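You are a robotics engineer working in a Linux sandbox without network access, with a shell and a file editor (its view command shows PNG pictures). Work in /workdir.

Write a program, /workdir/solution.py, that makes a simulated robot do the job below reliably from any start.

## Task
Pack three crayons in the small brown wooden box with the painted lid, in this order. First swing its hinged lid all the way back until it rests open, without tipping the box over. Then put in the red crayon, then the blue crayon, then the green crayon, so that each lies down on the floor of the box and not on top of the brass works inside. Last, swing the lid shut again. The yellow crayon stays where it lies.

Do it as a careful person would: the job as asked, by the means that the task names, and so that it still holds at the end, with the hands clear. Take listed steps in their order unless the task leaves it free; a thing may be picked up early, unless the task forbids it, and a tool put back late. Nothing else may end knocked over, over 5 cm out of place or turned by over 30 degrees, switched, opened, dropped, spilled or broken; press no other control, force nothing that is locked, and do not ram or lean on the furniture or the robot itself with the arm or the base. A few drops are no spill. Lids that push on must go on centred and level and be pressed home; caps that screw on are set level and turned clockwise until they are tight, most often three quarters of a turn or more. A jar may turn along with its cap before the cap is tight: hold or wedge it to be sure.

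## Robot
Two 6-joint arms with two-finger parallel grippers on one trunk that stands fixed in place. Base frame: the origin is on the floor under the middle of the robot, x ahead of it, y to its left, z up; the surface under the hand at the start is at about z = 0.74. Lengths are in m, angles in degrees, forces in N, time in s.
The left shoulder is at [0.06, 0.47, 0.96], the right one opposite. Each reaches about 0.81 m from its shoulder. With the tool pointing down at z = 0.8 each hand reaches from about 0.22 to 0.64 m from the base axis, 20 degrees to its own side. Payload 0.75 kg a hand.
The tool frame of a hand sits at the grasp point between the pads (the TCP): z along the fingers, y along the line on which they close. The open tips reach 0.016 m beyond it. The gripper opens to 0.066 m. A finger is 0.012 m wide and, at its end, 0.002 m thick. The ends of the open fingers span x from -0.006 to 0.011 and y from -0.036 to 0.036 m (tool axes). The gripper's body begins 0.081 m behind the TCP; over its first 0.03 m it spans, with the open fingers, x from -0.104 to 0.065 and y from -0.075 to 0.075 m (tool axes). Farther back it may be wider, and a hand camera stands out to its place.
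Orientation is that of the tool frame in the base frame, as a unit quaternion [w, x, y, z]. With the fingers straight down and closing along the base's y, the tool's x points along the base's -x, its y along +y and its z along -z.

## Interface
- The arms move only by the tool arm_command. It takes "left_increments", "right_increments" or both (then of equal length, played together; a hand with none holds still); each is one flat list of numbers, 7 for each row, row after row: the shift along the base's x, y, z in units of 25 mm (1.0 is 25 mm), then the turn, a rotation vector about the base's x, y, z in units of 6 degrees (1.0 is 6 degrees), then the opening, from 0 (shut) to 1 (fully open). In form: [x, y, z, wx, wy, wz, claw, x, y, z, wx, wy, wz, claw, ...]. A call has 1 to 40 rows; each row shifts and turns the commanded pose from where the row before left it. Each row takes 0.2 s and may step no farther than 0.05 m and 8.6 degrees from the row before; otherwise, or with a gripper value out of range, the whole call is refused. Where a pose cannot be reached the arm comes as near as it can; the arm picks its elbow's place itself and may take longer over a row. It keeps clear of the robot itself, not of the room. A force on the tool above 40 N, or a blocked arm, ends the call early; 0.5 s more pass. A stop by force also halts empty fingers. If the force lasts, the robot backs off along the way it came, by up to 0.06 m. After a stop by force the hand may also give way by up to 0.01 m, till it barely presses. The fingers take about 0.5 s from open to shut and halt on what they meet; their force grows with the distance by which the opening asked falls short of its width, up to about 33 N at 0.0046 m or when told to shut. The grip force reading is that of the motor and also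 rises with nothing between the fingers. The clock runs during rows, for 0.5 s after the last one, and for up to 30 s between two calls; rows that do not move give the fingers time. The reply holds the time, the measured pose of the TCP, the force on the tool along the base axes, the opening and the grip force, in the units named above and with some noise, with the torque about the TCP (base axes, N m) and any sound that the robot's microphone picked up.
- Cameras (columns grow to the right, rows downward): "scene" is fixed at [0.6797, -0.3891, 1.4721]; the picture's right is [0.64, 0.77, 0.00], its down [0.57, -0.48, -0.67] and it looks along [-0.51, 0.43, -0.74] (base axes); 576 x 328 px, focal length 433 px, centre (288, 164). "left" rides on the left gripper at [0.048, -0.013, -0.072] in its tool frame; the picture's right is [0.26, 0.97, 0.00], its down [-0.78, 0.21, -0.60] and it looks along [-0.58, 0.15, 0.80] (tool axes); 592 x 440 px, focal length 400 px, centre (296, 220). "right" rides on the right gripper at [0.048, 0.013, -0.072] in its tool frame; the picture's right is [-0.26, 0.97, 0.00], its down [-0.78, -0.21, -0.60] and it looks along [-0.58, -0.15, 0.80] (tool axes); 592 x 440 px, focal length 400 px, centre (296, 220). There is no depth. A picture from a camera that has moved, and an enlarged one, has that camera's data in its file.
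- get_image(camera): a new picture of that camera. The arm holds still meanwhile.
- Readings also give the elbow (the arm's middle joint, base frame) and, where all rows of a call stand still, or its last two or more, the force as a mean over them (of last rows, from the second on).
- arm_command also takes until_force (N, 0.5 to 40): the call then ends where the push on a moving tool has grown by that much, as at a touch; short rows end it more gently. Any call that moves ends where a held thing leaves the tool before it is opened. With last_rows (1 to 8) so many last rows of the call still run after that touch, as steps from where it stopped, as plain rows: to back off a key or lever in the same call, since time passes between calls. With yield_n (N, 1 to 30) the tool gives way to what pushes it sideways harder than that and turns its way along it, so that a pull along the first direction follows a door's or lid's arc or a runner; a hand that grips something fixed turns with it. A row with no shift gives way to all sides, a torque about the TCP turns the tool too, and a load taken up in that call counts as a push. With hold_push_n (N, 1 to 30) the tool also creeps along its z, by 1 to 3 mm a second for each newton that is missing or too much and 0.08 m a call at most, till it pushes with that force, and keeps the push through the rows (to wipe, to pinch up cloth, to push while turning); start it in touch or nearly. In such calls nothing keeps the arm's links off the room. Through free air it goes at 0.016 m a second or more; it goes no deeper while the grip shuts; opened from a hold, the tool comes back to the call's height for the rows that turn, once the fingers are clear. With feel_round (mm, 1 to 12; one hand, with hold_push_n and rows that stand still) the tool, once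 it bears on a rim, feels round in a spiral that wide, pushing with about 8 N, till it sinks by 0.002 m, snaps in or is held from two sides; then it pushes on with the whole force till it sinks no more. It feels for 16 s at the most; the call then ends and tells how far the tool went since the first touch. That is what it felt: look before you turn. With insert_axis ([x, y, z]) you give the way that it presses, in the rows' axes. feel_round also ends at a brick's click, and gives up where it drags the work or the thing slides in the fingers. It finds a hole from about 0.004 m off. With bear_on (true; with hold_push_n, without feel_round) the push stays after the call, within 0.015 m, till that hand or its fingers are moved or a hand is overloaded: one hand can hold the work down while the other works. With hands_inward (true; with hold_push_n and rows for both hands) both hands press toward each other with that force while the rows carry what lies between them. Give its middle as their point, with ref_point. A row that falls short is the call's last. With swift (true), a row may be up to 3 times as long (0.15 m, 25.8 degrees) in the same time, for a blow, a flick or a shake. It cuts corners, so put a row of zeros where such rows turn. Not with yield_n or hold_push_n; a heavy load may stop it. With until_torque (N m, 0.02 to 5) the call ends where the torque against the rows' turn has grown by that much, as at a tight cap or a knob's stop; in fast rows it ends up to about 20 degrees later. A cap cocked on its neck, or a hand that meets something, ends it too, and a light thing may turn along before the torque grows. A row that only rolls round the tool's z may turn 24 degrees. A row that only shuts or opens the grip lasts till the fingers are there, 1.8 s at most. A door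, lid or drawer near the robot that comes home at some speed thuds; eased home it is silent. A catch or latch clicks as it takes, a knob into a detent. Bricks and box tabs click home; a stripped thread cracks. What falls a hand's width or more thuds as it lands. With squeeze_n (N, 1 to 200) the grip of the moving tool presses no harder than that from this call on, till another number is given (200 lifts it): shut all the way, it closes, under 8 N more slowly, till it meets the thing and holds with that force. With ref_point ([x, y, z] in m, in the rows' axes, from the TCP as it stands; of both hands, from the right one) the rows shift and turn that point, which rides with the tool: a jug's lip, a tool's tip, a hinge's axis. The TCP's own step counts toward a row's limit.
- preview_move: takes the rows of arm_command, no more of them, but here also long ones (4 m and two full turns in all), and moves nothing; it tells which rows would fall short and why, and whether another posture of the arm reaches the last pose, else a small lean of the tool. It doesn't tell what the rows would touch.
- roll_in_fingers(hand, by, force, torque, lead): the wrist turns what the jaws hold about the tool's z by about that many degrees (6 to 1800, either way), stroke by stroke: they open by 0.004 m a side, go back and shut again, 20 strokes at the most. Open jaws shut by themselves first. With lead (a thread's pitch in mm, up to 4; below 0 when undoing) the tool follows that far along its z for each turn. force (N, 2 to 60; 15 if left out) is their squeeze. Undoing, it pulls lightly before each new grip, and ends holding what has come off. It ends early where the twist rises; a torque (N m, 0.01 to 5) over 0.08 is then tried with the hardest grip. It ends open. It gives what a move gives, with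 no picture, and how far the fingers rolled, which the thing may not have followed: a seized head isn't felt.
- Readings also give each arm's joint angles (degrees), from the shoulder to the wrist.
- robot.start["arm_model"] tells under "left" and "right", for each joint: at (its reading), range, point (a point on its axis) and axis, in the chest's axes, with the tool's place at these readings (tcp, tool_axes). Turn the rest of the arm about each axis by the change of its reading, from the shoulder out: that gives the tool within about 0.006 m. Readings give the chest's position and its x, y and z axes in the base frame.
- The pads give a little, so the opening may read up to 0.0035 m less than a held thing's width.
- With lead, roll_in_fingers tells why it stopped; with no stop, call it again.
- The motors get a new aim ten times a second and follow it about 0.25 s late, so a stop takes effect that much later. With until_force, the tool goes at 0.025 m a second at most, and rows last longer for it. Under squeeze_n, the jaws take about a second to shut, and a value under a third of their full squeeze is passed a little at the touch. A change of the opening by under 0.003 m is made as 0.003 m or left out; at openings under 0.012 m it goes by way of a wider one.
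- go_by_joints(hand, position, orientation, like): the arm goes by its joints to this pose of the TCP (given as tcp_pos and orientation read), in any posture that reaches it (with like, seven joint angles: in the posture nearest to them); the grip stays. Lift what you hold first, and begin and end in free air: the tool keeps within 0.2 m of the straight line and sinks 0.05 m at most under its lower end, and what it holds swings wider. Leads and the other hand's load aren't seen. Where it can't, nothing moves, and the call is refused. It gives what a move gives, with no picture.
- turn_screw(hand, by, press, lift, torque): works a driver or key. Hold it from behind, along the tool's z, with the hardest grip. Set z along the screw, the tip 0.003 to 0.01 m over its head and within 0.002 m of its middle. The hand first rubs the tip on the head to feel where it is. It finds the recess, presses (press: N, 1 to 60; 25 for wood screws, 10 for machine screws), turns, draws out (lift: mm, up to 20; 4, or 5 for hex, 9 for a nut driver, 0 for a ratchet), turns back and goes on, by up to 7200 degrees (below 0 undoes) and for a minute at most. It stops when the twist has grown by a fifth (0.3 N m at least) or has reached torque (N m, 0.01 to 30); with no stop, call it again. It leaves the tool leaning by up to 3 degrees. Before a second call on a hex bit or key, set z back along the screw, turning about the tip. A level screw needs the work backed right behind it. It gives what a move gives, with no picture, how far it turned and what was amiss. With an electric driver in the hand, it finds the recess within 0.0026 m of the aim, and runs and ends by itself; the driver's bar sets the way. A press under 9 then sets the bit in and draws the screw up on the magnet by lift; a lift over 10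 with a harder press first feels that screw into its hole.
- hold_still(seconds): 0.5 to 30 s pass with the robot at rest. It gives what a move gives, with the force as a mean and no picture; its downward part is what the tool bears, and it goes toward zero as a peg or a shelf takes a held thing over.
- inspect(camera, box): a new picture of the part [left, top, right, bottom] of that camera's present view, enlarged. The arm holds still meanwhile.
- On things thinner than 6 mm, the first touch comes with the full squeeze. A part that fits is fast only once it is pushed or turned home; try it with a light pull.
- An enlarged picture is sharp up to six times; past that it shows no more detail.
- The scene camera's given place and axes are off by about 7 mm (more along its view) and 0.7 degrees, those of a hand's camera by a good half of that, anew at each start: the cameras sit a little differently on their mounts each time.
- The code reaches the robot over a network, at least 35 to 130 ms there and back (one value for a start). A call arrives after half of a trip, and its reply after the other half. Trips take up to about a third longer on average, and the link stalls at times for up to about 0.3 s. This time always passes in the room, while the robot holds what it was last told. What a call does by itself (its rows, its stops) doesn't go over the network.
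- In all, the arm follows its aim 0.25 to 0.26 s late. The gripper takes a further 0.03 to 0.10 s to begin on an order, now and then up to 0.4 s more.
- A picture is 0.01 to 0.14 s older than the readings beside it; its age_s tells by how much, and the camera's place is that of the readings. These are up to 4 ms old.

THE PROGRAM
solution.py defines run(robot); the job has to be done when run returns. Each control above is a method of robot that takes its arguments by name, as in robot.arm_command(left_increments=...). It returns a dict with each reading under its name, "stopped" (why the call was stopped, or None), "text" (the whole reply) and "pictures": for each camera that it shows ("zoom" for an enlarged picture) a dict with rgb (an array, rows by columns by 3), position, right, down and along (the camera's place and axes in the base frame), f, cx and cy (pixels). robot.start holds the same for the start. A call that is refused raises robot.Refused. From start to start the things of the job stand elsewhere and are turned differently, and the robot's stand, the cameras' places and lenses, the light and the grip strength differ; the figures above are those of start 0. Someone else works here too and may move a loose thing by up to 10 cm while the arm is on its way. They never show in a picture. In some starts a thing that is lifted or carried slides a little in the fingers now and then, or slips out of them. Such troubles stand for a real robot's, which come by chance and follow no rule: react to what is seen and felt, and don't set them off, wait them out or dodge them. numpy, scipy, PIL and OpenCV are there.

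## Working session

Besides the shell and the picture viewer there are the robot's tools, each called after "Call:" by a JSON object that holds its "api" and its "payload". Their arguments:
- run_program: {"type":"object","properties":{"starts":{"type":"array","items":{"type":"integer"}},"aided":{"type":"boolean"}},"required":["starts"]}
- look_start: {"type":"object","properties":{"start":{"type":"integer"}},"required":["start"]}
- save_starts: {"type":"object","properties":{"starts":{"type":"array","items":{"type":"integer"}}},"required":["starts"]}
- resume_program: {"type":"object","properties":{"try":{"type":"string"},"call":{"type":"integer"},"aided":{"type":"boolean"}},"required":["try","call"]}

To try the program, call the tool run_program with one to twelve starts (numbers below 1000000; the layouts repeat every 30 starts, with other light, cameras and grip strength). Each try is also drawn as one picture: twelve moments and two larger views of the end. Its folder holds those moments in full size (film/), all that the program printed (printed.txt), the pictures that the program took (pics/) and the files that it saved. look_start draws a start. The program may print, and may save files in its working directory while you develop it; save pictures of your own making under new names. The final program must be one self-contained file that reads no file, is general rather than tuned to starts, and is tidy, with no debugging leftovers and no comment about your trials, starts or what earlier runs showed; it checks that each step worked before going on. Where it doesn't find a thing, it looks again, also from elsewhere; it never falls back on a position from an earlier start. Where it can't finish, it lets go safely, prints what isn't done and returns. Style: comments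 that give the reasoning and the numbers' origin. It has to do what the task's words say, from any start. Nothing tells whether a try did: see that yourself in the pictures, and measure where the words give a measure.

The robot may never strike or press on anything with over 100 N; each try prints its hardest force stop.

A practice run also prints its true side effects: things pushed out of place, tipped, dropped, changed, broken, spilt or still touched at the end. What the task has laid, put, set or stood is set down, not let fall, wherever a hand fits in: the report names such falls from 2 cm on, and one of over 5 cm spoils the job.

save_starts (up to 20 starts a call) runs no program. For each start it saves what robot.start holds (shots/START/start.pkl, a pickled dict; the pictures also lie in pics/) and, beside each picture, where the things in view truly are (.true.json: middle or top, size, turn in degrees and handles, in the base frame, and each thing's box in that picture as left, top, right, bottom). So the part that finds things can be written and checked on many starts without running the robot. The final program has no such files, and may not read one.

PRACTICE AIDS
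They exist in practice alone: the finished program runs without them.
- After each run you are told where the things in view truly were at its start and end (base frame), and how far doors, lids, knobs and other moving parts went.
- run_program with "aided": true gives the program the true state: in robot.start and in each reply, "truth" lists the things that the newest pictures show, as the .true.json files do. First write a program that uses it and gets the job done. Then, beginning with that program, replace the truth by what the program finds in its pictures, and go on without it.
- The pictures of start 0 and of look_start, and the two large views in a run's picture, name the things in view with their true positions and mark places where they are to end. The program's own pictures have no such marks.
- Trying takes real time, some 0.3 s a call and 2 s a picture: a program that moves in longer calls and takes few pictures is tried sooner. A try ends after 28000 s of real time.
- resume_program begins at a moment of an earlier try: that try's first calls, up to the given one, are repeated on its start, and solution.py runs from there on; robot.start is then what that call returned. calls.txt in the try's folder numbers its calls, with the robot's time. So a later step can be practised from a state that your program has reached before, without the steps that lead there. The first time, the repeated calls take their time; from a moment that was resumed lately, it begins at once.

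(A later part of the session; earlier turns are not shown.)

```bash
cd /workdir; cat src/p5_plan.py
```

```text
# ---------------------------------------------------------------------------
# Planning. Every limit adds a risk of exp(-room to spare / scale), so a sum of
# risks under about 1 keeps all of them; matters of taste are added to that sum.
# ---------------------------------------------------------------------------

LONGEST_REACH = 0.600   # shoulder to wrist; beyond it the elbow is too straight to steer
JOINT_LOW = np.array([-120, -60, 0, -130, 14, -170]) * DEG
JOINT_HIGH = np.array([120, 68, 165, 130, 123, 170]) * DEG
CLUTTER_Z, TALL_CLUTTER_Z = TABLE_Z + 0.06, TABLE_Z + 0.25   # wool and trays; the lantern
WALL_LINE = block((-76, 76), (-51, 51), (-1000, 1000))
WORKS = block((-50, 50), (-34, 6), (20, 34))
CRANK = block((80, 118), (0, 35), (5, 55))
SWEPT_BY_BOX = block((-80, 118), (-68, 90), (0, 190))
FINGER_POINTS = np.vstack([FINGER_END + part * (FINGER_WAIST - FINGER_END)
                           for part in (0, 0.1, 0.2, 0.33, 0.47, 0.63, 0.8, 1)] + [FINGER_ROOT])
PAD_MIDDLE, PAD_HALF, PAD_END = 3.1 * MM, 4.9 * MM, 16 * MM
TAB_OPENING, CRAYON_OPENING, RELEASE_OPENING = 0.060, 0.022, 0.015
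STAND_OFF, PUSH_GAP = 0.035, 0.018


def danger(spare, scale):
    """exp(-spare / scale), continued as a straight line once the limit is well passed."""
    x = -np.asarray(spare) / scale
    return np.exp(np.minimum(x, 2)) * (1 + np.maximum(x - 2, 0))


def distance_to_box(points):
    """Distance from the walls, floor, works and crank (box frame)."""
    x, y, z = np.moveaxis(points, -1, 0)
    line = distance_to(WALL_LINE, points)
    wall = np.hypot(line, np.maximum(z - BODY[1, 2] + 4 * MM, 0)) - 4 * MM
    floor = np.where(line < 0, z - HOLLOW[0, 2], 1)
    barrel = np.maximum(np.hypot(y - BARREL_AXIS[1], z - BARREL_AXIS[2]) - BARREL_RADIUS - MM,
                        np.abs(x) - BARREL_HALF)
    return np.minimum.reduce([wall, floor, barrel, distance_to(WORKS, points), distance_to(CRANK, points)])


def distance_to_crayon(pose, points):
    return distance_to(block((-42, 40), (0, 0), (0, 0)), carry(inverse(pose), points)) - CRAYON_RADIUS


class Room:
    """What an arm must keep clear of: the box, the sewing machine, crayons, and clutter."""

    def __init__(self, box, lid_angle, machine, crayons, spots=()):
        self.box, self.lid_angle, self.machine, self.crayons = box, lid_angle, machine, list(crayons)
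        self.spots = np.array([origin(pose)[:2] for pose in [box, *self.crayons, *spots]])

    def risk(self, hand, tools, opening, lid_angle=None, wary=0.0, held=None, low=False, on_tab=False):
        """The risk of each tool pose. With on_tab the fingers may touch the tab, with low
        they may go down to the table; wary widens all margins; held is a crayon in the tool."""
        shape = tools.shape[:-2]
        tools = tools.reshape(-1, 4, 4)
        q, wrist = joints(hand, tools), carry(tools, -WRIST_TO_TCP * EZ)
        total = (danger(LONGEST_REACH - length(wrist - SHOULDER[hand]), 7 * MM)
                 + danger(np.minimum(q - JOINT_LOW, JOINT_HIGH - q).min(1), 4 * DEG))
        near = total < 20
        total[~near] += 200
        if near.any():
            angles, wary = (np.broadcast_to(value, shape).ravel()[near] for value in
                            (self.lid_angle if lid_angle is None else lid_angle, wary))
            spheres = gripper_spheres(hand)
            forearm = np.linspace(wrist[near], elbow(hand, q[near]), 7, axis=1)[:, 1:-1]
            body = np.concatenate([carry(tools[near], spheres[:, :3]), forearm], axis=1)
            fingers = np.vstack(both_fingers(FINGER_POINTS, opening))
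            if held is not None:
                fingers = np.vstack([fingers, carry(held, along_crayon([-48, 0, 20, 48]) + CRAYON_RADIUS * EZ)])
            total[near] += np.minimum(200, self._contact_risk(
                carry(tools[near], fingers), body, np.append(spheres[:, 3], [0.04] * 5),
                angles, on_tab, wary, low))
        return total.reshape(shape)

    def _contact_risk(self, fingers, body, radii, angles, on_tab, wary, low):
        def gaps(frame, distance):
            return (distance(carry(frame, fingers)).min(1) - wary,
                    (distance(carry(frame, body)) - radii).min(1) - wary)

        def from_cuboids(*cuboids):
            return lambda points: np.minimum.reduce([distance_to(c, points) for c in cuboids])

        to_box = inverse(self.box)
        finger_gap, body_gap = gaps(to_box, distance_to_box)
        risk = danger(finger_gap + MM, 2 * MM) + danger(body_gap - 3 * MM, 4 * MM)
        finger_gap, body_gap = gaps(inverse(lid_pose(angles)) @ to_box, from_cuboids(*[LID, TAB][:2 - on_tab]))
        risk += danger(finger_gap + MM, 1.2 * MM if on_tab else 2 * MM) + danger(body_gap - 3 * MM, 4 * MM)
        risk += danger(np.minimum(*gaps(np.eye(4), from_cuboids(DECK))) - 8 * MM, 5 * MM)
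        if self.machine is not None:
            machine = from_cuboids(MACHINE_FRAME, MACHINE_LEVER, MACHINE_BED - 15 * MM * EZ)
            risk += danger(np.minimum(*gaps(inverse(self.machine), machine)) - 12 * MM, 8 * MM)
        lowest = fingers[..., 2].min(1) - wary
        for pose in self.crayons if lowest.min() < CLUTTER_Z else ():
            risk += danger(distance_to_crayon(pose, fingers).min(1) - wary, 2 * MM)
        risk += danger(lowest - (TABLE_Z - 10 * MM if low else TABLE_Z + 15 * MM), 2 * MM)
        # Away from the things of the job nothing was surveyed, so the hand stays high there.
        away = length(body[:, :-5, None, :2] - self.spots).min(-1)
        ceiling = np.clip(CLUTTER_Z + away - 0.22, CLUTTER_Z, TALL_CLUTTER_Z)
        return risk + danger((body[:, :-5, 2] - radii[:-5] - ceiling).min(1) - wary, 5 * MM)


def plan(cost, low, high, count=1500, rounds=50, size=48):
    """The least cost within these bounds and its parameters, by differential evolution."""
    rng = np.random.default_rng(count)
    crowd = scatter(low, high, count)
    values = cost(crowd)
    for _ in range(rounds):
        order = np.argsort(values)[:size]
        crowd, values = crowd[order], values[order]
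        good, a, b = (crowd[rng.integers(among, size=size)] for among in (size // 5, size, size))
        young = crowd + rng.uniform(0.4, 0.9, (size, 1)) * (good - crowd + a - b)
        young = np.clip(np.where(rng.random(crowd.shape) < 0.85, young, crowd), low, high)
        tried = cost(young)
        crowd, values = np.where((tried < values)[:, None], young, crowd), np.minimum(tried, values)
    return values.min(), crowd[values.argmin()]


def cost_of(option):
    return option[0]


def backed_off(tool, by):
    return tool @ shift(-np.multiply.outer(by, EZ))


def plan_route(room, hand, start, goal, opening, held=None):
    """Joint angles along a safe way between two postures, and its risk."""
    steps = np.linspace(0, 1, 21)
    # The straight way in joint space, bent by two humps whose sizes are searched for.
    humps = np.stack([np.interp(steps, [0, 0.25, 0.75, 1], peak) for peak in ([0, 1, 0, 0], [0, 0, 1, 0])], 1)
    ends = origin(forward(hand, [start, goal]))

    def route(p):
        bends = np.zeros((len(p), 2, 6))
        bends[..., [0, 1, 2, 4]] = p.reshape(-1, 2, 4)
        return start + np.outer(steps, goal - start) + humps @ bends

    def risk(p):
        tools = forward(hand, route(p))
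        wary = np.minimum(0.25 * length(origin(tools)[..., None, :] - ends).min(-1), 0.025)
        risks = room.risk(hand, tools, opening, wary=wary, held=held)
        return np.maximum(risks - np.maximum(risks[:, :1] * (1 - steps) ** 3, risks[:, -1:] * steps ** 3), 0).max(1)

    bends = np.zeros(8)
    if risk(bends[None])[0] > 0.3:
        most = np.array([20, 35, 35, 30] * 2) * DEG
        _, bends = plan(lambda p: risk(p) + 0.3 * length(p), -most, most, 100, 12, 20)
    return risk(bends[None])[0], route(bends[None])[0]


def plan_view(room, hand, lens, points, q, distance=0.22, seen=None, unlike=()):
    """A tool pose whose camera sees these points past its open fingers.

    lens is a view whose pose is the camera's mount; seen(eyes) gives the share of the
    points that shows from there; unlike lists camera places to keep away from.
    """
    middle = points.mean(0)

    def tools(p):
        turned = turn(p[:, :3] * [1, 1, 0]) @ turn(EZ, p[:, 2]) @ DOWN
        aim = origin(lens.pose) + lens.rays(p[:, 3:5] * lens.size) * p[:, 5:]
        return shift(middle) @ turned @ shift(-aim)

    def cost(p):
        poses = tools(p)
        eyes = origin(poses @ lens.pose)
        missed = 1 - lens.shows(lens.project(carry(inverse(poses), points)), 25).mean(1)
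        return (room.risk(hand, poses, FULL_OPENING, wary=15 * MM) + 4 * missed
                + (4 * (1 - seen(eyes)) if seen else 0) + 2 * np.log(p[:, 5] / distance) ** 2
                + sum(danger(length(unit(eyes - middle) - unit(eye - middle)), 0.25) for eye in unlike)
                + 2 * (1 - unit(eyes - middle)[:, 2]) + 0.06 * length(joints(hand, poses) - q))

    value, best = plan(cost, [-0.9, -0.9, -4, 0.35, 0.15, 0.7 * distance],
                       [0.9, 0.9, 4, 0.65, 0.6, 1.6 * distance], 2000, 25)
    return value, tools(best[None])[0]


def blend(p, start, end, angles):
    """Parameters at these lid angles, from those at the start (first half) and at the end."""
    part = np.clip((np.asarray(angles) - start) / (end - start), 0, 1)[..., None]
    first, last = np.split(p, 2, axis=-1)
    return first * (1 - part) + last * part


def leaning(p):
    """The tool's attitude for a lean about x, a lean about y and a twist, from straight down."""
    return turn(EX, p[..., 0]) @ turn(EY, p[..., 1]) @ turn(EZ, p[..., 2]) @ DOWN


# The spot on each side of the tab that the pads should cover: near its free end,
# so that the fingertips clear the lid while the tab swivels between them.
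TAB_SIDES = np.array([(-20, -64, 76.5), (20, -64, 76.5)]) * MM


def plan_pinch(room, hand, start, end):
    """How to raise the lid by its tab: the cost, and the tool in the box frame for lid angles."""
    angles = np.linspace(start, end, 4)

    def tools(p, at):
        p = blend(p, start, end, at)
        return (shift(carry(lid_pose(at), TAB_SIDES.mean(0))) @ leaning(p)
                @ shift(-p[..., 3:4] * EX - p[..., 4:5] * EZ))

    def cost(p):
        local = tools(p[:, None], angles)
        sides = carry(inverse(local) @ lid_pose(angles), TAB_SIDES)
        depth = PAD_END - sides[..., 2]
        on_pad = np.minimum(depth, PAD_HALF + 0.25 * depth - np.abs(sides[..., 0] - PAD_MIDDLE))
        askew = length((sides[..., 0, :] - sides[..., 1, :])[..., ::2]) / (20 * MM)
        poses = room.box @ local
        ends = np.concatenate([poses[:, ::3], backed_off(poses[:, ::3], STAND_OFF)], axis=1)
        return ((room.risk(hand, poses, 0.042, angles, on_tab=True)
                 + danger(on_pad.min(-1) - MM, 1.5 * MM)).max(1)
                + 0.5 * room.risk(hand, ends, TAB_OPENING, np.tile(angles[::3], 2), on_tab=True).max(1)
                + (askew ** 2).mean(1) + 0.03 * (p[:, 0] ** 2 + p[:, 5] ** 2))

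    options = []
    for twist in (-90 * DEG, 90 * DEG):
        low = [-75 * DEG, -35 * DEG, twist - 20 * DEG, 0, -3 * MM]
        high = [75 * DEG, 35 * DEG, twist + 20 * DEG, 6 * MM, 13 * MM]
        options.append(plan(cost, low * 2, high * 2))
    value, best = min(options, key=cost_of)
    note('   pinch',hand,value,(best*([1/DEG]*3+[1000]*2+[1/DEG]*3+[1000]*2)).round()) #DEV
    return value, lambda at: tools(best, at)


SHUT_FINGERS = np.vstack(both_fingers(np.linspace(FINGER_END, FINGER_WAIST, 21)[:14].reshape(-1, 3), 0))


def plan_push(room, hand, start, end):
    """How to push the lid round with shut fingers: the cost, and the tool in the box frame
    for lid angles and a gap between fingers and lid."""
    angles = np.linspace(start, end, 5)
    face, side = (LID[1, 2], 1) if end < start else (LID[0, 2], -1)

    def sunk(local, rim):
        """How deep the fingers reach through the lid's face, not counting so wide a rim."""
        points = carry(local, SHUT_FINGERS)
        over = (np.abs(points[..., :2]) < LID[1, :2] - rim).all(-1)
        return np.where(over, side * (face - points[..., 2]), -0.05).max(-1)

    def on_lid(p, at):
        p = blend(p, start, end, at)
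        return (shift(p[..., 3:4] * EX + p[..., 4:5] * EY + face * EZ) @ turn(EX, at) @ leaning(p)
                @ shift(-PAD_MIDDLE * EX - PAD_END * EZ))

    def tools(p, at, gap):
        local = on_lid(p, at)
        return lid_pose(at) @ shift(np.multiply.outer(side * (sunk(local, MM) + gap), EZ)) @ local

    def spread(p):
        """The twist and the place along the hinge at the end count from those at the start."""
        return p + np.hstack([0 * p[:, :5], p[:, :5] * [0, 0, 1, 1, 0]])

    def cost(p):
        each = spread(p)[:, None]
        local = on_lid(each, angles)
        # Where a finger's flank meets the lid's edge, it must not slope so that it rides over it.
        slope = (sunk(local, MM) - sunk(local, 11 * MM)) / (10 * MM)
        clear = room.box @ tools(each, angles[::4], PUSH_GAP)
        ends = np.concatenate([clear, backed_off(clear, STAND_OFF)], axis=1)
        return ((room.risk(hand, room.box @ tools(each, angles, 6 * MM), 0, angles) + 0.5 * slope ** 4).max(1)
                + 0.5 * room.risk(hand, ends, 0, np.tile(angles[::4], 2), wary=3 * MM).max(1)
                + 0.05 * ((p[:, [0, 1, 5, 6, 7]] ** 2).sum(1) + (p[:, 3] / 0.05) ** 2)
                + 0.1 * ((p[:, 9] - p[:, 4]) / 0.02) ** 2 + 0.3 * ramp(np.abs(each[:, 0, 8]), 0.06, 0.08))

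    high = np.array([75 * DEG, 70 * DEG, 4, 66 * MM, -25 * MM, 75 * DEG, 70 * DEG, 1, 5 * MM, -25 * MM])
    low = np.where(high < 0, -48 * MM, -high)
    value, best = plan(cost, low, high)
    note('   push',hand,value,(best*([1/DEG]*3+[1000]*2+[1/DEG]*3+[1000]*2)).round()) #DEV
    return value, lambda at, gap=0.0: tools(spread(best[None])[0], at, gap)


# The four strips of floor around the works: their middles, and the way in from the wall.
# The front one is 13 mm wide, the rear one 17 mm, those at the ends 22 mm but only 94 mm long.
SLOTS = {"front": (np.array([0, -40, 24.5]) * MM, EY), "rear": (np.array([0, 36, 24.5]) * MM, -EY),
         "crank end": (np.array([59, 0, 24.5]) * MM, -EX), "far end": (np.array([-59, 0, 24.5]) * MM, EX)}

# The fingers fit into none of them, so the crayon goes in aslant till its point rests on
# the floor, and only then is let go. The point's way there: back, in from the wall, and up.
WAY_IN = np.array([(20, 8, 75), (12, 3, 25), (8, 0, 12), (4, 0, 2), (0, 0, 0)]) * MM

# A hold: which way round, the crayon's pitch between the pads, and where along it they sit.
HOLD_LOW, HOLD_HIGH = [-1, -42 * DEG, -33 * MM], [1, 42 * DEG, -8 * MM]
# An entry: which way along the strip, the slope, the roll about the crayon, how far the point goes.
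ENTRY_LOW, ENTRY_HIGH = [-1, 24 * DEG, -45 * DEG, 28 * MM], [1, 42 * DEG, 45 * DEG, 64 * MM]


def either_way(p):
    return np.where(p > 0, 1.0, -1.0)


def held_crayon(hold):
    """The crayon in the tool frame; its axis is 4.5 mm up from the fingertips' lowest corner."""
    way, pitch, spot = np.moveaxis(hold, -1, 0)
    depth = (4.5 * MM - PAD_HALF * np.abs(np.sin(pitch))) / np.cos(pitch)
    return (shift(PAD_MIDDLE * EX + np.multiply.outer(PAD_END - depth, EZ)) @ turn(EZ, np.pi * (way > 0))
            @ turn(EY, -pitch) @ shift(-np.multiply.outer(spot, EX)))


def gripping(crayon, held, roll):
    """The tool pose that has the crayon in this pose."""
    return crayon @ turn(EX, np.pi + roll) @ inverse(held)


def way_in(slot, entry):
    """The crayon's poses (box frame) along WAY_IN."""
    middle, inward = SLOTS[slot]
    way, slope, _, point = np.moveaxis(entry[..., None, :], -1, 0)
    along = either_way(way)[..., None] * np.cross(EZ, inward)
    if inward[0]:
        # The blunt end clears its wall only if the point is at the other one.
        point = HOLLOW[1, 1] + MM - CRAYON_RADIUS * np.sin(slope)
    points = middle + along * (point - WAY_IN[:, 0])[..., None] + WAY_IN[:, 1:] @ [inward, EZ]
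    return (shift(points) @ turn(EZ, np.arctan2(along[..., 1], along[..., 0])) @ turn(EY, slope)
            @ shift(-CRAYON_HALF * EX))


def entry_cost(room, hand, slot, held, entry):
    crayons = room.box @ way_in(slot, entry)[:, [0, 1, -1]]
    tools = gripping(crayons, held[..., None, :, :], entry[:, 2:3])
    lying = carry(crayons[:, -1], along_crayon(np.linspace(-55, 45, 12))) * [1, 1, 0]
    lying[..., 2] = TABLE_Z + HOLLOW[0, 2] + CRAYON_RADIUS
    crowding = sum(danger(distance_to_crayon(other, lying).min(1) - CRAYON_RADIUS, 2 * MM)
                   for other in room.crayons)
    return (room.risk(hand, tools, 2 * CRAYON_RADIUS).max(1) + crowding
            + ((entry[:, 1] - 24 * DEG) / (25 * DEG)) ** 2 + ((entry[:, 3] - 46 * MM) / (30 * MM)) ** 2
            + (0.1 + danger(entry[:, 1] - 23 * DEG, DEG) if SLOTS[slot][1][0] else 0))


def grasp_cost(room, hand, crayon, hold, roll):
    """The cost of taking a crayon from this pose, or of laying it there."""
    tools = gripping(crayon, held_crayon(hold), roll)
    way = np.stack([tools, backed_off(tools, STAND_OFF)], axis=1)
    return (room.risk(hand, way, CRAYON_OPENING, low=True).max(1)
            + 0.3 * (roll / (15 * DEG)) ** 2 + 0.3 * hold[:, 1] ** 2 + 0.1 * ((hold[:, 2] + 0.022) / 0.02) ** 2)


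def plan_packing(room, hand, slot, crayon=None):
    """The cost of bringing a crayon into a slot with one hand, the hold, and the roll of the
    grasp. Without a crayon it is the cost for one that lies just right."""
    def cost(p):
        total = entry_cost(room, hand, slot, held_crayon(p[:, :3]), p[:, 4:])
        return total + (0.6 * p[:, 1] ** 2 if crayon is None else grasp_cost(room, hand, crayon, p[:, :3], p[:, 3]))

    value, best = plan(cost, [*HOLD_LOW, -25 * DEG, *ENTRY_LOW], [*HOLD_HIGH, 25 * DEG, *ENTRY_HIGH], 1200, 35, 40)
    plan_packing.last=best #DEV
    return value, best[:3], best[3]


def plan_entry(room, hand, slot, held):
    """The cost of the best way into a slot for a crayon held like this, and that entry."""
    return plan(lambda p: entry_cost(room, hand, slot, held, p), ENTRY_LOW, ENTRY_HIGH, 400, 20, 30)


def plan_relay(room, giver, crayon, taker, hold, views):
    """Where one hand should lay a crayon down so that a hand can take it with the given hold.
    Gives the cost, the first hand's hold and roll, and the crayon's new pose."""
    around = lattice(block((-75, 75), (-36, 36), (-5, -5)), (7, 5, 1))
    # The table is convex, so it surely is under every place between the things on it.
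    hull = cv2.convexHull(room.spots.astype(np.float32))

    def laid(p):
        return on_table(p[..., 4:]) @ shift(CRAYON_RADIUS * EZ)

    def cost(p):
        poses, level = laid(p), np.zeros(len(p))
        points = carry(poses, around)
        bare = np.max([evidence(view, "table", points[..., None, :], 0) for view in views], axis=0)
        gap = np.min([distance_to(SWEPT_BY_BOX, carry(inverse(room.box), points)),
                      *(distance_to_crayon(other, points) for other in room.crayons)], axis=(0, 2))
        inside = [cv2.pointPolygonTest(hull, spot, True) for spot in p[:, 4:6].tolist()]
        return (grasp_cost(room, giver, crayon, p[:, :3], p[:, 3])
                + grasp_cost(room, giver, poses, p[:, :3], level)
                + grasp_cost(room, taker, poses, np.tile(hold, (len(p), 1)), level)
                + 3 * (1 - bare.mean(1)) + danger(gap, 8 * MM) + danger(np.add(inside, 0.04), 0.015))

    value, best = plan(cost, [*HOLD_LOW, -35 * DEG, 0.29, -0.2, -4], [1, 42 * DEG, 0.015, 35 * DEG, 0.55, 0.25, 4])
    return value, best[:3], best[3], laid(best)
```

```bash
cd /workdir; cat src/p6_arm.py
```

```text
# ---------------------------------------------------------------------------
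# Moving an arm whose joints are soft and sticky
# ---------------------------------------------------------------------------

class Setback(Exception):
    """A step went otherwise than planned; it is worth looking again and starting it anew."""


# Travel of the tool in one row of 0.2 s; a degree of turn counts as 4.3 mm.
BRISK, GENTLE, CREEPING = 30 * MM, 8 * MM, 3 * MM


class Arm:
    def __init__(self, robot, hand, belief):
        self.robot, self.hand, self.belief = robot, hand, belief
        self.opening = FULL_OPENING
        self.aim = None                  # the commanded pose, once it is known
        self.way = np.zeros(6, int)      # the direction in which each joint last turned
        self.trim = np.zeros((3, 6))     # by direction, the lead that each joint still lacked
        self.read(robot.start)

    def read(self, reply):
        w, x, y, z = reply[self.hand + "_orientation"]
        pose = shift(reply[self.hand + "_tcp_pos"]) @ turn(Rotation.from_quat([x, y, z, w]).as_rotvec())
        self.q, self.width = joints(self.hand, pose), reply[self.hand + "_grip_width"]
        self.belief.arm_moved(self.hand, self.q)

    def tool(self):
        return self.belief.tool(self.hand, self.q)

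    def aim_for(self, q):
        """The command that leaves the joints at q: it must lead them by their sag under gravity
        and, in the direction they turn, by their friction (degrees, from command minus reading)."""
        upper, fore = np.sin(q[1] + ELBOW_KINK), np.sin(q[1] + q[2])
        sag = np.array([0, 1.35 * upper + 0.55 * fore, 0.3 * fore, 0, 0, 0])
        friction = np.array([0.14, 0.55 + 0.5 * abs(sag[1]), 0.4, 0.15, 0.28, 0.1])
        q = q + (friction * self.way - sag) * DEG + self.trim[self.way, range(6)]
        q[2] = max(q[2], ELBOW_KINK + 9 * DEG)   # a straighter arm counts as out of reach
        return forward(self.hand, q)

    def rows_to(self, aim):
        step, twist = origin(aim) - origin(self.aim), rotation_vector(aim @ inverse(self.aim))
        count = 1 + int(max(length(step) / 0.048, length(twist) / (8.4 * DEG)))
        self.aim = aim
        return [[*step / count / 0.025, *twist / count / (6 * DEG), self.opening / FULL_OPENING]] * count

    def synchronise(self):
        """Rows count from the commanded pose, which no reading tells; a move by joints sets it."""
        self.way[:] = 0
        self.aim = self.aim_for(self.q)
        x, y, z, w = Rotation.from_matrix(self.aim[:3, :3]).as_quat().tolist()
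        try:
            self.read(self.robot.go_by_joints(hand=self.hand, position=origin(self.aim).tolist(),
                                              orientation=[w, x, y, z]))
        except self.robot.Refused:
            self.aim = forward(self.hand, self.q)

    def send(self, rows, **options):
        for first in range(0, len(rows), 40):
            increments = np.ravel(rows[first:first + 40]).tolist()
            reply = self.robot.arm_command(**{self.hand + "_increments": increments}, **options)
            self.read(reply)
            if reply["stopped"] or "out of reach" in reply["text"]:
                self.aim = forward(self.hand, self.q)   # the robot goes on from where it stands
                raise Setback(reply["stopped"] or "a pose was out of reach")

    def follow(self, path, pace, touching=False):
        """Go through these joint readings and come to rest."""
        path = np.vstack([self.q, path])
        tools = forward(self.hand, path)
        travel = np.maximum(length(np.diff(origin(tools), axis=0)),
                            4.3 * MM / DEG * np.abs(np.diff(path, axis=0)).max(1))
        passed = np.append(0, np.cumsum(travel + 1e-9))
        stops = np.linspace(0, passed[-1], 2 + int(passed[-1] / pace))
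        postures = np.stack([np.interp(stops, passed, column) for column in path.T], axis=1)
        rows, run = [], np.zeros(6)
        for before, q in zip(postures, postures[1:]):
            way = np.where(np.abs(q - before) > 0.005 * DEG, np.sign(q - before), 0).astype(int)
            run = np.where(way == self.way, run, 0) + np.abs(q - before)
            self.way = way
            rows += self.rows_to(self.aim_for(q))
        self.send(rows + 2 * self.rows_to(self.aim))
        if not touching:
            lack = np.clip(path[-1] - self.q, -0.6 * DEG, 0.6 * DEG)
            self.trim[self.way, range(6)] += 0.8 * lack * (run > 0.15 * DEG)

    def move(self, tools, pace=GENTLE, touching=False):
        """Take the tool through these true poses."""
        self.follow(self.belief.readings(self.hand, np.asarray(tools)), pace, touching)

    def settle(self, tool, tolerance=1.2 * MM):
        """Mend what a move left over. The shoulder is too sticky for such small steps, so the
        other joints make them, which costs a fraction of a degree in the tool's attitude."""
        for _ in range(3):
            miss = origin(tool) - origin(self.tool())
            if length(miss) < tolerance:
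                return
            if length(miss) > 5 * MM:
                self.move(tool, CREEPING)
                continue
            slope = np.diag([1, 0, 1, 1, 1, 0]) @ tcp_slope(self.hand, self.q)
            self.follow(self.q + slope @ np.linalg.solve(slope.T @ slope + 1e-3 * np.eye(3), miss), CREEPING)

    def grip(self, opening, **options):
        """Set the fingers, with the arm's command eased so that it pushes on nothing."""
        self.way[:] = 0
        rows = self.rows_to(self.aim_for(self.q))
        self.opening = opening
        self.send(rows + 3 * self.rows_to(self.aim), **options)
```

```bash
cd /workdir; cat src/p7_job.py | head -290
```

```text
# ---------------------------------------------------------------------------
# Looking and getting about
# ---------------------------------------------------------------------------

COLOURS = ("red", "blue", "green", "yellow")
PARKED = {hand: shift([0.30, side * 0.42, 1.09]) @ DOWN for hand, side in zip(HANDS, (1, -1))}


def nearer_first(point):
    return sorted(HANDS, key=lambda hand: length(point - SHOULDER[hand]))


def raised(hand, tool, by):
    """A pose so much higher, drawn in towards the shoulder if that is out of reach."""
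    tool = shift(by * EZ) @ tool
    arm = carry(tool, -WRIST_TO_TCP * EZ) - SHOULDER[hand]
    return shift(-unit(arm) * max(length(arm) - LONGEST_REACH + 0.012, 0)) @ tool


class Workplace:
    """The robot with all it knows of the table."""

    def __init__(self, robot):
        self.robot, self.belief = robot, Belief()
        self.arms = {hand: Arm(robot, hand, self.belief) for hand in HANDS}
        self.out = set(HANDS)     # the hands that are not parked
        self.gains, self.lenses = {}, {}
        self.machine = None
        self.surveyor = None      # the hand that measured the box last
        self.loose = {}           # colour: pose of a crayon on the table
        self.packed = {}          # colour: pose of a crayon in the box frame
        self.spots = []           # poses where crayons have lain
        self.held = None          # the crayon in the working hand's tool frame

    def room(self, without=None):
        box = self.belief.box()
        crayons = {**self.loose, **{colour: box @ pose for colour, pose in self.packed.items()}}
        crayons.pop(without, None)
        return Room(box, self.belief.lid(), self.machine, crayons.values(), self.spots)

    def develop(self, picture, camera):
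        """A picture as a colour-balanced view in which the robot's own parts are masked."""
        arm = self.arms.get(camera)
        view = View(picture, camera, arm and arm.q)
        self.gains[camera] = green_gain(view.rgb) or self.gains.get(camera, 1.0)
        view.rgb[..., 1] *= self.gains[camera]
        if arm and arm.opening == FULL_OPENING:
            self.belief.see_fingers(view)
        view.pose = self.belief.camera(view)
        if arm:
            mask_fingers(view, self.belief.mount(camera), arm.width)
        else:
            mask_robot(view, {hand: each.q for hand, each in self.arms.items()}, self.machine)
        return view

    def picture(self, camera):
        return self.develop(self.robot.get_image(camera=camera)["pictures"][camera], camera)

    def close_up(self, middle, radius):
        """The scene camera's enlarged view of this ball of space."""
        lens = self.lenses["scene"]
        half = min(radius * lens.f / length(middle - origin(lens.pose)), lens.size[1] / 2)
        centre = np.clip(lens.project(middle), half, lens.size - half)
        reply = self.robot.inspect(camera="scene", box=np.rint([*centre - half, *centre + half]).astype(int).tolist())
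        return self.develop(reply["pictures"]["zoom"], "scene")

    def park(self, hands=HANDS):
        for hand in hands:
            if hand in self.out:
                self.route(hand, PARKED[hand])
                self.out.discard(hand)

    def route(self, hand, tool):
        arm, offsets = self.arms[hand], self.belief.get((hand, "joints"))
        risk, path = plan_route(self.room(), hand, arm.q + offsets, self.belief.readings(hand, tool) + offsets,
                                max(arm.opening, arm.width), self.held)
        if risk > 1: note('route risk', hand, risk) #DEV
        arm.follow(path - offsets, BRISK)

    def travel(self, hand, tool, opening=None):
        """Bring a hand to a pose, with the other one out of the way and the fingers narrow meanwhile."""
        arm = self.arms[hand]
        self.park([other for other in HANDS if other != hand])
        self.out.add(hand)
        if opening is not None and opening < arm.opening:
            arm.grip(opening)
        self.route(hand, tool)
        if opening is not None and opening > arm.opening:
            arm.grip(opening)

    def look_at(self, hand, points, distance, seen=None, unlike=()):
        cost, tool = plan_view(self.room(), hand, self.lenses[hand], points, self.arms[hand].q, distance,
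                               seen, [origin(view.pose) for view in unlike])
        if cost > 3: note('view cost', hand, cost) #DEV
        if cost > 9:
            raise Setback(f"the {hand} hand cannot get a view")
        self.travel(hand, tool, FULL_OPENING)
        return self.picture(hand)

    def views_of_table(self):
        """Ever more pictures of the table: from the scene camera, then from over each part of it."""
        self.park()
        yield self.picture("scene")
        patch = lattice(block((-90, 90), (-90, 90), (0, 0)), (3, 3, 1))
        around_box = carry(self.belief.box(), np.array([(0, 13, 0), (14, 0, 0), (0, -12, 0), (-14, 0, 0)]) / 100)
        for spot in [(0.3, y, TABLE_Z) for y in (0.28, 0.1, -0.08, -0.26)] + list(around_box):
            with contextlib.suppress(Setback):
                yield self.look_at(nearer_first(spot)[0], patch + spot, 0.33)

    def get_ready(self):
        """Calibrate on the first pictures, find machine and box, and park both hands."""
        views = [self.develop(self.robot.start["pictures"][camera], camera) for camera in (*HANDS, "scene")]
        for view in views:
            self.lenses[view.camera] = lens = copy.copy(view)
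            lens.pose = view.pose if view.camera == "scene" else self.belief.mount(view.camera)
        self.machine = find_machine(views)
        self.belief.reset("box", find_box(views, 0.0)[0], BOX_GUESS)
        for hand, arm in self.arms.items():
            arm.synchronise()
            arm.move(raised(hand, arm.tool(), 0.05), BRISK)
        self.park()
        self.first_views = views + [self.picture("scene")]
        self.locate_box(self.first_views)
        for colour in COLOURS:
            self.notice(self.first_views, colour)

    def notice(self, views, colour, least=0.45):
        """Note where a crayon lies on the table, if these views show it."""
        for view in views:
            view.pose = self.belief.camera(view)
        place, score = max((find_crayon_on_table(view, colour) for view in views), key=lambda found: found[1])
        note('notice', colour, score, place) #DEV
        if score > least:
            self.loose[colour] = crayon_pose(place)
            self.spots.append(self.loose[colour])
        return score > least

    # -- the box ------------------------------------------------------------

    def box_points(self):
        lid = carry(lid_pose(self.belief.lid()), corners(LID))
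        return carry(self.belief.box(), np.vstack([lattice(BODY, (3, 2, 2)), lid]))

    def locate_box(self, views):
        """Search these views, and then new ones, for the box."""
        views = list(views)
        for view in itertools.chain([None], self.views_of_table()):
            views += [view] if view else []
            if not views:
                continue
            place, score = find_box(views, self.belief.lid())
            trial = self.belief.copy()
            trial.reset("box", place, BOX_GUESS)
            shares = [trial.see_box(view) for view in reversed(views)]
            note('locate box', score, shares) #DEV
            if score > 0.3 and max(shares) > 0.6:
                return self.belief.adopt(trial)
        raise Setback("the box is nowhere to be seen")

    def track_box(self, view, nudge=1.0, lid_angles=()):
        """Follow the box in a new view: it may have been nudged by some mm, or been moved far by
        someone, and its lid may be near any of the given angles. Tells whether it was seen."""
        def fit(trial):
            return trial.see_box(view), trial

        def near(angle):
            trial = self.belief.copy()
            trial.loosen("box", nudge * np.array([MM, MM, 0.6 * DEG]))
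            if angle is not None:
                trial.reset("lid", angle, [5 * DEG])
            return trial

        share, best = max((fit(near(angle)) for angle in list(lid_angles) or [None]), key=cost_of)
        if share < 0.8:
            place, score = find_box([view], best.lid())
            far = near(best.lid() if len(lid_angles) else None)
            far.reset("box", place, BOX_GUESS)
            far_share = far.see_box(view) if score > 0.3 else 0
            note('  far', score, far_share) #DEV
            if far_share > max(share + 0.12, 0.65):
                share, best = far_share, far
        if share:
            self.belief.adopt(best)
            view.pose = self.belief.camera(view)
        note('track', view.camera, share, box=self) #DEV
        return share > 0

    def survey_box(self, hand, nudge=1.0, lid_angles=()):
        """Measure box and lid from two sides with the hand that is going to work on them."""
        views = []
        for _ in range(5):
            view = self.look_at(hand, self.box_points(), 0.27, self.share_shown(corners(COMB)), views)
            if self.track_box(view, *(() if views else (nudge, lid_angles))):
                views.append(view)
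                if len(views) == 2:
                    self.surveyor = hand
                    return views
            elif not views:
                self.locate_box([])
        raise Setback("the box cannot be made out")

    # -- crayons ------------------------------------------------------------

    def shown_in_box(self, view):
        to_box = inverse(self.belief.box())
        return lambda points: seen_inside_box(carry(to_box, origin(view.pose)), self.belief.lid(),
                                              carry(to_box, points))

    def share_shown(self, places):
        """For camera places, the share of these places in the box that they see, if it is open."""
        to_box, lid = inverse(self.belief.box()), self.belief.lid()
        return lambda eyes: seen_inside_box(carry(to_box, eyes)[:, None], lid, places).mean(1) if lid > 1 else 1

    def crayon(self):
        return crayon_pose(self.belief.get("crayon"))

    def measure_on_table(self, colour, hand=None):
        """Look closely where a crayon was last seen; tells whether it lies thereabouts."""
        pose = self.loose.pop(colour)
        around = carry(pose, lattice(block((-55, 55), (-30, 30), (0, 0)), (5, 3, 1)))
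        view = self.look_at(hand or nearer_first(origin(pose))[0], around, 0.19)
        if not self.notice([view], colour):
            return False
        self.belief.reset("crayon", crayon_place(self.loose.pop(colour)), [0.012, 0.012, 0.2 * MM, 6 * DEG, 0.2 * DEG])
        share = self.belief.see_crayon(view, colour)
        note('on table', colour, share, crayon=self) #DEV
        if not share:
            return False
        self.loose[colour] = self.crayon()
        for other in set(COLOURS) - {colour, *self.packed}:
            self.notice([view], other, 0.55)
        return True

    def measure_in_box(self, colour, hand, expected=None):
        """Look into the box from two sides; tells whether the crayon is in or on it."""
        places = (lattice(grown(HOLLOW, -7 * MM), (5, 4, 1)) if expected is None
                  else carry(expected, lattice(block((-45, 45), (-6, 6), (0, 0)), (5, 2, 1))))
        points = carry(self.belief.box(), np.vstack([places, lattice(BODY, (2, 2, 2))[1::2]]))
        views, self.surveyor = [], hand
        for nudge in (3.0, 0.2):
            views.append(self.look_at(hand, points, 0.24, self.share_shown(places), views))
            self.track_box(views[-1], nudge)
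        for view in views:
            view.pose = self.belief.camera(view)
        place, score = find_crayon_in_box(views, colour, self.belief.box(), [self.shown_in_box(v) for v in views])
        self.belief.reset("crayon", place, [2 * MM, 2 * MM, 3 * MM, 2 * DEG, 4 * DEG])
        note('in box', colour, score, crayon=self) #DEV
        shares = [self.belief.see_crayon(view, colour, seen=self.shown_in_box(view)) for view in views]
        note('in box', colour, shares, crayon=self) #DEV
        return score > 0.25

    def locate_crayon(self, colour):
        """Find a crayon on the table or in the box and measure its pose."""
        if colour in self.loose and self.measure_on_table(colour):
            return
        for number, view in enumerate(self.views_of_table()):
            if self.notice([view], colour, 0.3) and self.measure_on_table(colour):
                return
            if number == 4 and self.measure_in_box(colour, nearer_first(origin(self.belief.box()))[0]):
                return
        raise Setback(f"the {colour} crayon is nowhere to be seen")


# ---------------------------------------------------------------------------
# The job
# ---------------------------------------------------------------------------

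LID_AJAR = 55 * DEG     # from here on the fingers can get under the lid to push it
TOO_COSTLY = 8.0


class Job(Workplace):
    def back_out(self):
        """After a setback, take the working hand straight back from whatever it touches."""
        for hand in self.out:
            arm = self.arms[hand]
            if self.held is not None and arm.width < CRAYON_RADIUS:
                self.held = None
            with contextlib.suppress(Setback):
                if self.held is None and arm.opening < arm.width - 4 * MM:
                    arm.grip(min(arm.width + 0.012, FULL_OPENING))
                if origin(arm.tool())[2] < TABLE_Z + 0.21:
                    arm.move(raised(hand, backed_off(arm.tool(), STAND_OFF), 0))
                arm.synchronise()

    # -- the lid ------------------------------------------------------------

    def plan_lid(self, goal):
```

```bash
cd /workdir; cat src/p7_job.py | tail -n +291
```

```text
        """The hand, planner and end angle for the next part of the lid's way."""
        angle, room = self.belief.lid(), self.room()
        pinch = goal > angle and angle < LID_AJAR - 15 * DEG
        planner, options = plan_pinch if pinch else plan_push, []
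        for extra, end in enumerate([LID_AJAR] if pinch else [goal, (angle + goal) / 2]):
            for hand in sorted(nearer_first(origin(room.box)), key=lambda hand: hand not in self.out):
                options.append((planner(room, hand, angle, end)[0] + 0.5 * extra, hand, planner, end))
                if options[-1][0] < 0.5 + 0.5 * extra:
                    return options[-1][1:]
        return min(options, key=cost_of)[1:]

    def swing_lid(self, goal):
        """One attempt at a part of the lid's way; tells whether the lid is at the goal afterwards."""
        hand, planner, end = self.plan_lid(goal)
        if hand != self.surveyor:
            views = self.survey_box(hand)
            self.machine = find_machine(self.first_views + views, self.machine)
            note('machine', machine=self) #DEV
        start = self.belief.lid()
        cost, tools = planner(self.room(), hand, start, end)
        note(planner.__name__, hand, cost, start / DEG, end / DEG) #DEV
        if cost > TOO_COSTLY:
            raise Setback("no hand can get at the lid")
        try:
            (self.pinch_lid if planner is plan_pinch else self.push_lid)(hand, tools, start, end)
        except Setback as why:
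            print("Lid:", why)
            self.back_out()
        self.survey_box(hand, 5.0, np.linspace(start, end, 2 + int(abs(end - start) / (14 * DEG))))
        return self.belief.lid() > LID_OPEN - 2 * DEG if goal else self.belief.lid() < 1.2 * DEG

    def approach_box(self, hand, tool, opening=None):
        """Go to a pose given in the box frame, making sure on the way that the box is still there."""
        box = self.belief.box()
        clear = max(TABLE_Z + 0.24 - origin(box @ tool)[2], 0.03)
        for goal in (raised(hand, box @ tool, clear), box @ tool):
            self.travel(hand, goal, opening)
            self.track_box(self.close_up(carry(box, 0.08 * EZ), 0.17), 0.3)
            if length(carry(self.belief.box(), corners(BODY)) - carry(box, corners(BODY))).max() > 0.012:
                raise Setback("the box has been moved")

    def pinch_lid(self, hand, tools, start, end):
        """Pinch the tab from its sides, where it can swivel between the pads, and follow its arc."""
        arm = self.arms[hand]
        self.approach_box(hand, backed_off(tools(start), STAND_OFF), TAB_OPENING)
        self.track_box(self.picture(hand), 0.3)
        path = self.belief.box() @ tools(np.linspace(start, end, 12))
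        arm.move(backed_off(path[0], [0.026, 0.016]))
        arm.move(path[0], CREEPING)
        arm.settle(path[0])
        arm.grip(0, squeeze_n=12)
        note('tab width', arm.width, miss=(arm, path[0])) #DEV
        if not 0.03 < arm.width < 0.046:
            raise Setback("the fingers missed the tab")
        arm.move(path[1:], 5 * MM, touching=True)
        arm.grip(TAB_OPENING)
        arm.move(backed_off(arm.tool(), STAND_OFF))

    def push_lid(self, hand, tools, start, end):
        """Push the lid round with shut fingers; at either stop ease it home with 4 mm to spare."""
        arm = self.arms[hand]
        self.approach_box(hand, backed_off(tools(start, PUSH_GAP), STAND_OFF), 0)
        box = self.belief.box()
        path = box @ tools(np.linspace(start, end, 12))
        arm.move(box @ tools(start, PUSH_GAP))
        arm.move(path[:-1], 6 * MM, touching=True)
        arm.move(box @ tools(end, -4 * MM), 2 * MM, touching=True)
        note('pushed', miss=(arm, box @ tools(end, -4 * MM))) #DEV
        arm.move(backed_off(box @ tools(end, PUSH_GAP), [0, STAND_OFF]))

    # -- the crayons --------------------------------------------------------

    def free_slots(self):
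        return [slot for slot, (middle, _) in SLOTS.items()
                if all(length(origin(pose) - middle) > 0.03 for pose in self.packed.values())]

    def is_packed(self, colour):
        """Whether the crayon just measured lies on the floor: there its axis is 25 mm over the
        table, on the lowest part of the works 39 mm."""
        pose = inverse(self.belief.box()) @ self.crayon()
        ends = carry(pose, along_crayon([-38, 38]))
        if (distance_to(HOLLOW, ends) < 0).all() and ends[:, 2].max() < 32 * MM:
            self.packed[colour] = pose
        return colour in self.packed

    def pack(self, colour):
        """One attempt to bring a crayon into the box or nearer to it; tells whether it is packed."""
        if self.held is not None:
            self.lay_down(self.taken_from)
        if self.astray != colour or not self.measure_in_box(colour, nearer_first(origin(self.belief.box()))[0]):
            self.locate_crayon(colour)
        if self.is_packed(colour):
            return True
        room, crayon = self.room(without=colour), self.crayon()
        pairs = list(itertools.product(HANDS, self.free_slots()))
        cost, hold, roll, hand, slot = min(((*plan_packing(room, *pair, crayon), *pair) for pair in pairs), key=cost_of)
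        note('direct', colour, cost, hand, slot, hold / [1, DEG, MM], roll / DEG) #DEV
        if cost > 1.2:
            easier, hold_then, _, taker = min(((*plan_packing(room, *pair), pair[0]) for pair in pairs), key=cost_of)
            if easier + 0.6 < cost and self.relay(colour, room, crayon, taker, hold_then, cost - easier):
                return False
        if cost > TOO_COSTLY:
            raise Setback(f"no hand can bring the {colour} crayon into the box")
        if hand != self.surveyor:
            self.survey_box(hand, 0.3)
        self.take(colour, hand, hold, roll)
        expected = self.put_in(colour, hand, slot)
        return self.measure_in_box(colour, hand, expected) and self.is_packed(colour)

    def relay(self, colour, room, crayon, taker, hold, worth):
        """Lay a crayon where it can be taken with a better hold, if that costs less than it is worth."""
        self.park()
        views = self.first_views[:2] + [self.picture("scene")]
        cost, hold, roll, spot, giver = min(
            ((*plan_relay(room, hand, crayon, taker, hold, views), hand) for hand in HANDS), key=cost_of)
        note('relay', cost, giver, taker, hold / [1, DEG, MM], roll / DEG, crayon_place(spot)) #DEV
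        if cost > min(worth, TOO_COSTLY):
            return False
        self.take(colour, giver, hold, roll)
        self.lay_down(spot)
        return True

    def take(self, colour, hand, hold, roll):
        arm, held = self.arms[hand], held_crayon(hold)
        in_box = origin(self.crayon())[2] > TABLE_Z + 0.015
        self.travel(hand, backed_off(gripping(self.crayon(), held, roll), STAND_OFF), CRAYON_OPENING)
        view = self.picture(hand)
        self.belief.loosen("crayon", [2 * MM, 2 * MM, 0, DEG, 0])
        share = self.belief.see_crayon(view, colour, seen=self.shown_in_box(view) if in_box else None)
        note('hover', share, crayon=self) #DEV
        if not share:
            raise Setback(f"the {colour} crayon is not where it was")
        grasp = gripping(self.crayon(), held, roll)
        arm.move(backed_off(grasp, [0.026, 0.014]))
        arm.settle(backed_off(grasp, 0.014), 1.5 * MM)
        # Aiming 2 mm too low lets the table itself set the depth of the grasp.
        arm.move(shift(-2 * MM * EZ) @ grasp, CREEPING, touching=True)
        note('down', miss=(arm, grasp)) #DEV
        arm.grip(0, squeeze_n=20)
        note('grip', arm.width, miss=(arm, grasp)) #DEV
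        if not 7 * MM < arm.width < 12.5 * MM:
            raise Setback(f"the fingers missed the {colour} crayon")
        self.loose.pop(colour, None)
        self.carried, self.taken_from, self.astray = colour, self.crayon(), None
        self.held = shift(carry(inverse(arm.tool()), origin(grasp)) * [1, 0, 1]) @ held
        arm.move(backed_off(grasp, STAND_OFF))

    def check_hold(self, hand):
        """Measure the crayon between the fingers anew, since it may have slid on the way."""
        arm, view = self.arms[hand], self.picture(hand)
        if arm.width < CRAYON_RADIUS:
            raise Setback(f"the {self.carried} crayon slipped out of the fingers")
        trial = self.belief.copy()
        trial.reset("crayon", 0, [5 * MM, 0.4 * MM, 2.5 * MM, 0.6 * DEG, 4 * DEG])
        share = trial.see_crayon(view, self.carried, lambda x: trial.tool(hand, view.q, x) @ self.held)
        if share:
            self.held = self.held @ crayon_pose(trial.get("crayon"))
        note('hold', share, trial.get("crayon") / [MM, MM, MM, DEG, DEG], held=(self, arm)) #DEV
        view.hide(carry(inverse(self.belief.mount(hand)) @ self.held, corners(CRAYON)), 3)
        return view

    def let_go(self, arm, opening):
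        arm.grip(opening)
        self.held = None

    def lay_down(self, pose):
        """Set the held crayon down in this pose."""
        hand, = self.out
        arm = self.arms[hand]
        self.travel(hand, backed_off(gripping(pose, self.held, 0), STAND_OFF))
        self.check_hold(hand)
        tool = gripping(pose, self.held, 0)
        arm.move(backed_off(tool, 0.012))
        arm.move(shift(-2 * MM * EZ) @ tool, CREEPING, touching=True)
        note('laid', miss=(arm, tool)) #DEV
        self.let_go(arm, CRAYON_OPENING)
        self.loose[self.carried] = pose
        arm.move(backed_off(tool, STAND_OFF))

    def put_in(self, colour, hand, slot):
        """Slide the held crayon into a slot and let go; gives the pose in which it should now lie."""
        arm = self.arms[hand]

        def tools():
            return gripping(way_in(slot, entry), self.held, entry[2])

        self.astray = colour
        cost, entry = plan_entry(self.room(), hand, slot, self.held)
        note('entry', cost, entry / [1, DEG, DEG, MM]) #DEV
        self.approach_box(hand, tools()[0])
        self.track_box(self.check_hold(hand), 0.3)
        arm.move(self.belief.box() @ tools()[:2])
        arm.settle(self.belief.box() @ tools()[1])
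        self.track_box(self.check_hold(hand), 0.3)
        path = self.belief.box() @ tools()
        arm.move(path[2], CREEPING)
        note('low', miss=(arm, path[2])) #DEV
        arm.move(path[3:], 2 * MM, touching=True)
        note('inserted', miss=(arm, path[-1]), held=(self, arm), peek=self) #DEV
        self.let_go(arm, RELEASE_OPENING)
        arm.move(path[1::-1])
        return crayon_pose(np.array([*SLOTS[slot][0], crayon_place(way_in(slot, entry)[-1])[3], 0]))

    # -- all of it ----------------------------------------------------------

    def persist(self, attempt, *arguments):
        """Repeat an attempt until it reports that its step is done."""
        for _ in range(8):
            try:
                if attempt(*arguments):
                    return True
            except Setback as why:
                print("Setback:", why)
                self.back_out()
        return False

    def do(self):
        """Do the steps in their order; gives those that are left undone."""
        steps = [("open the lid", self.swing_lid, LID_OPEN),
                 *((f"pack the {colour} crayon", self.pack, colour) for colour in COLOURS[:3]),
                 ("shut the lid", self.swing_lid, 0.0)]
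        self.astray = None
        with contextlib.suppress(Setback):
            self.get_ready()
            while steps and self.persist(*steps[0][1:]):
                print("Done:", steps.pop(0)[0])
        with contextlib.suppress(Setback):
            if self.held is not None:
                self.lay_down(self.taken_from)
            self.park()
        return [step[0] for step in steps]


def run(robot):
    undone = Job(robot).do()
    if undone:
        print("Not done:", ", ".join(undone))
```

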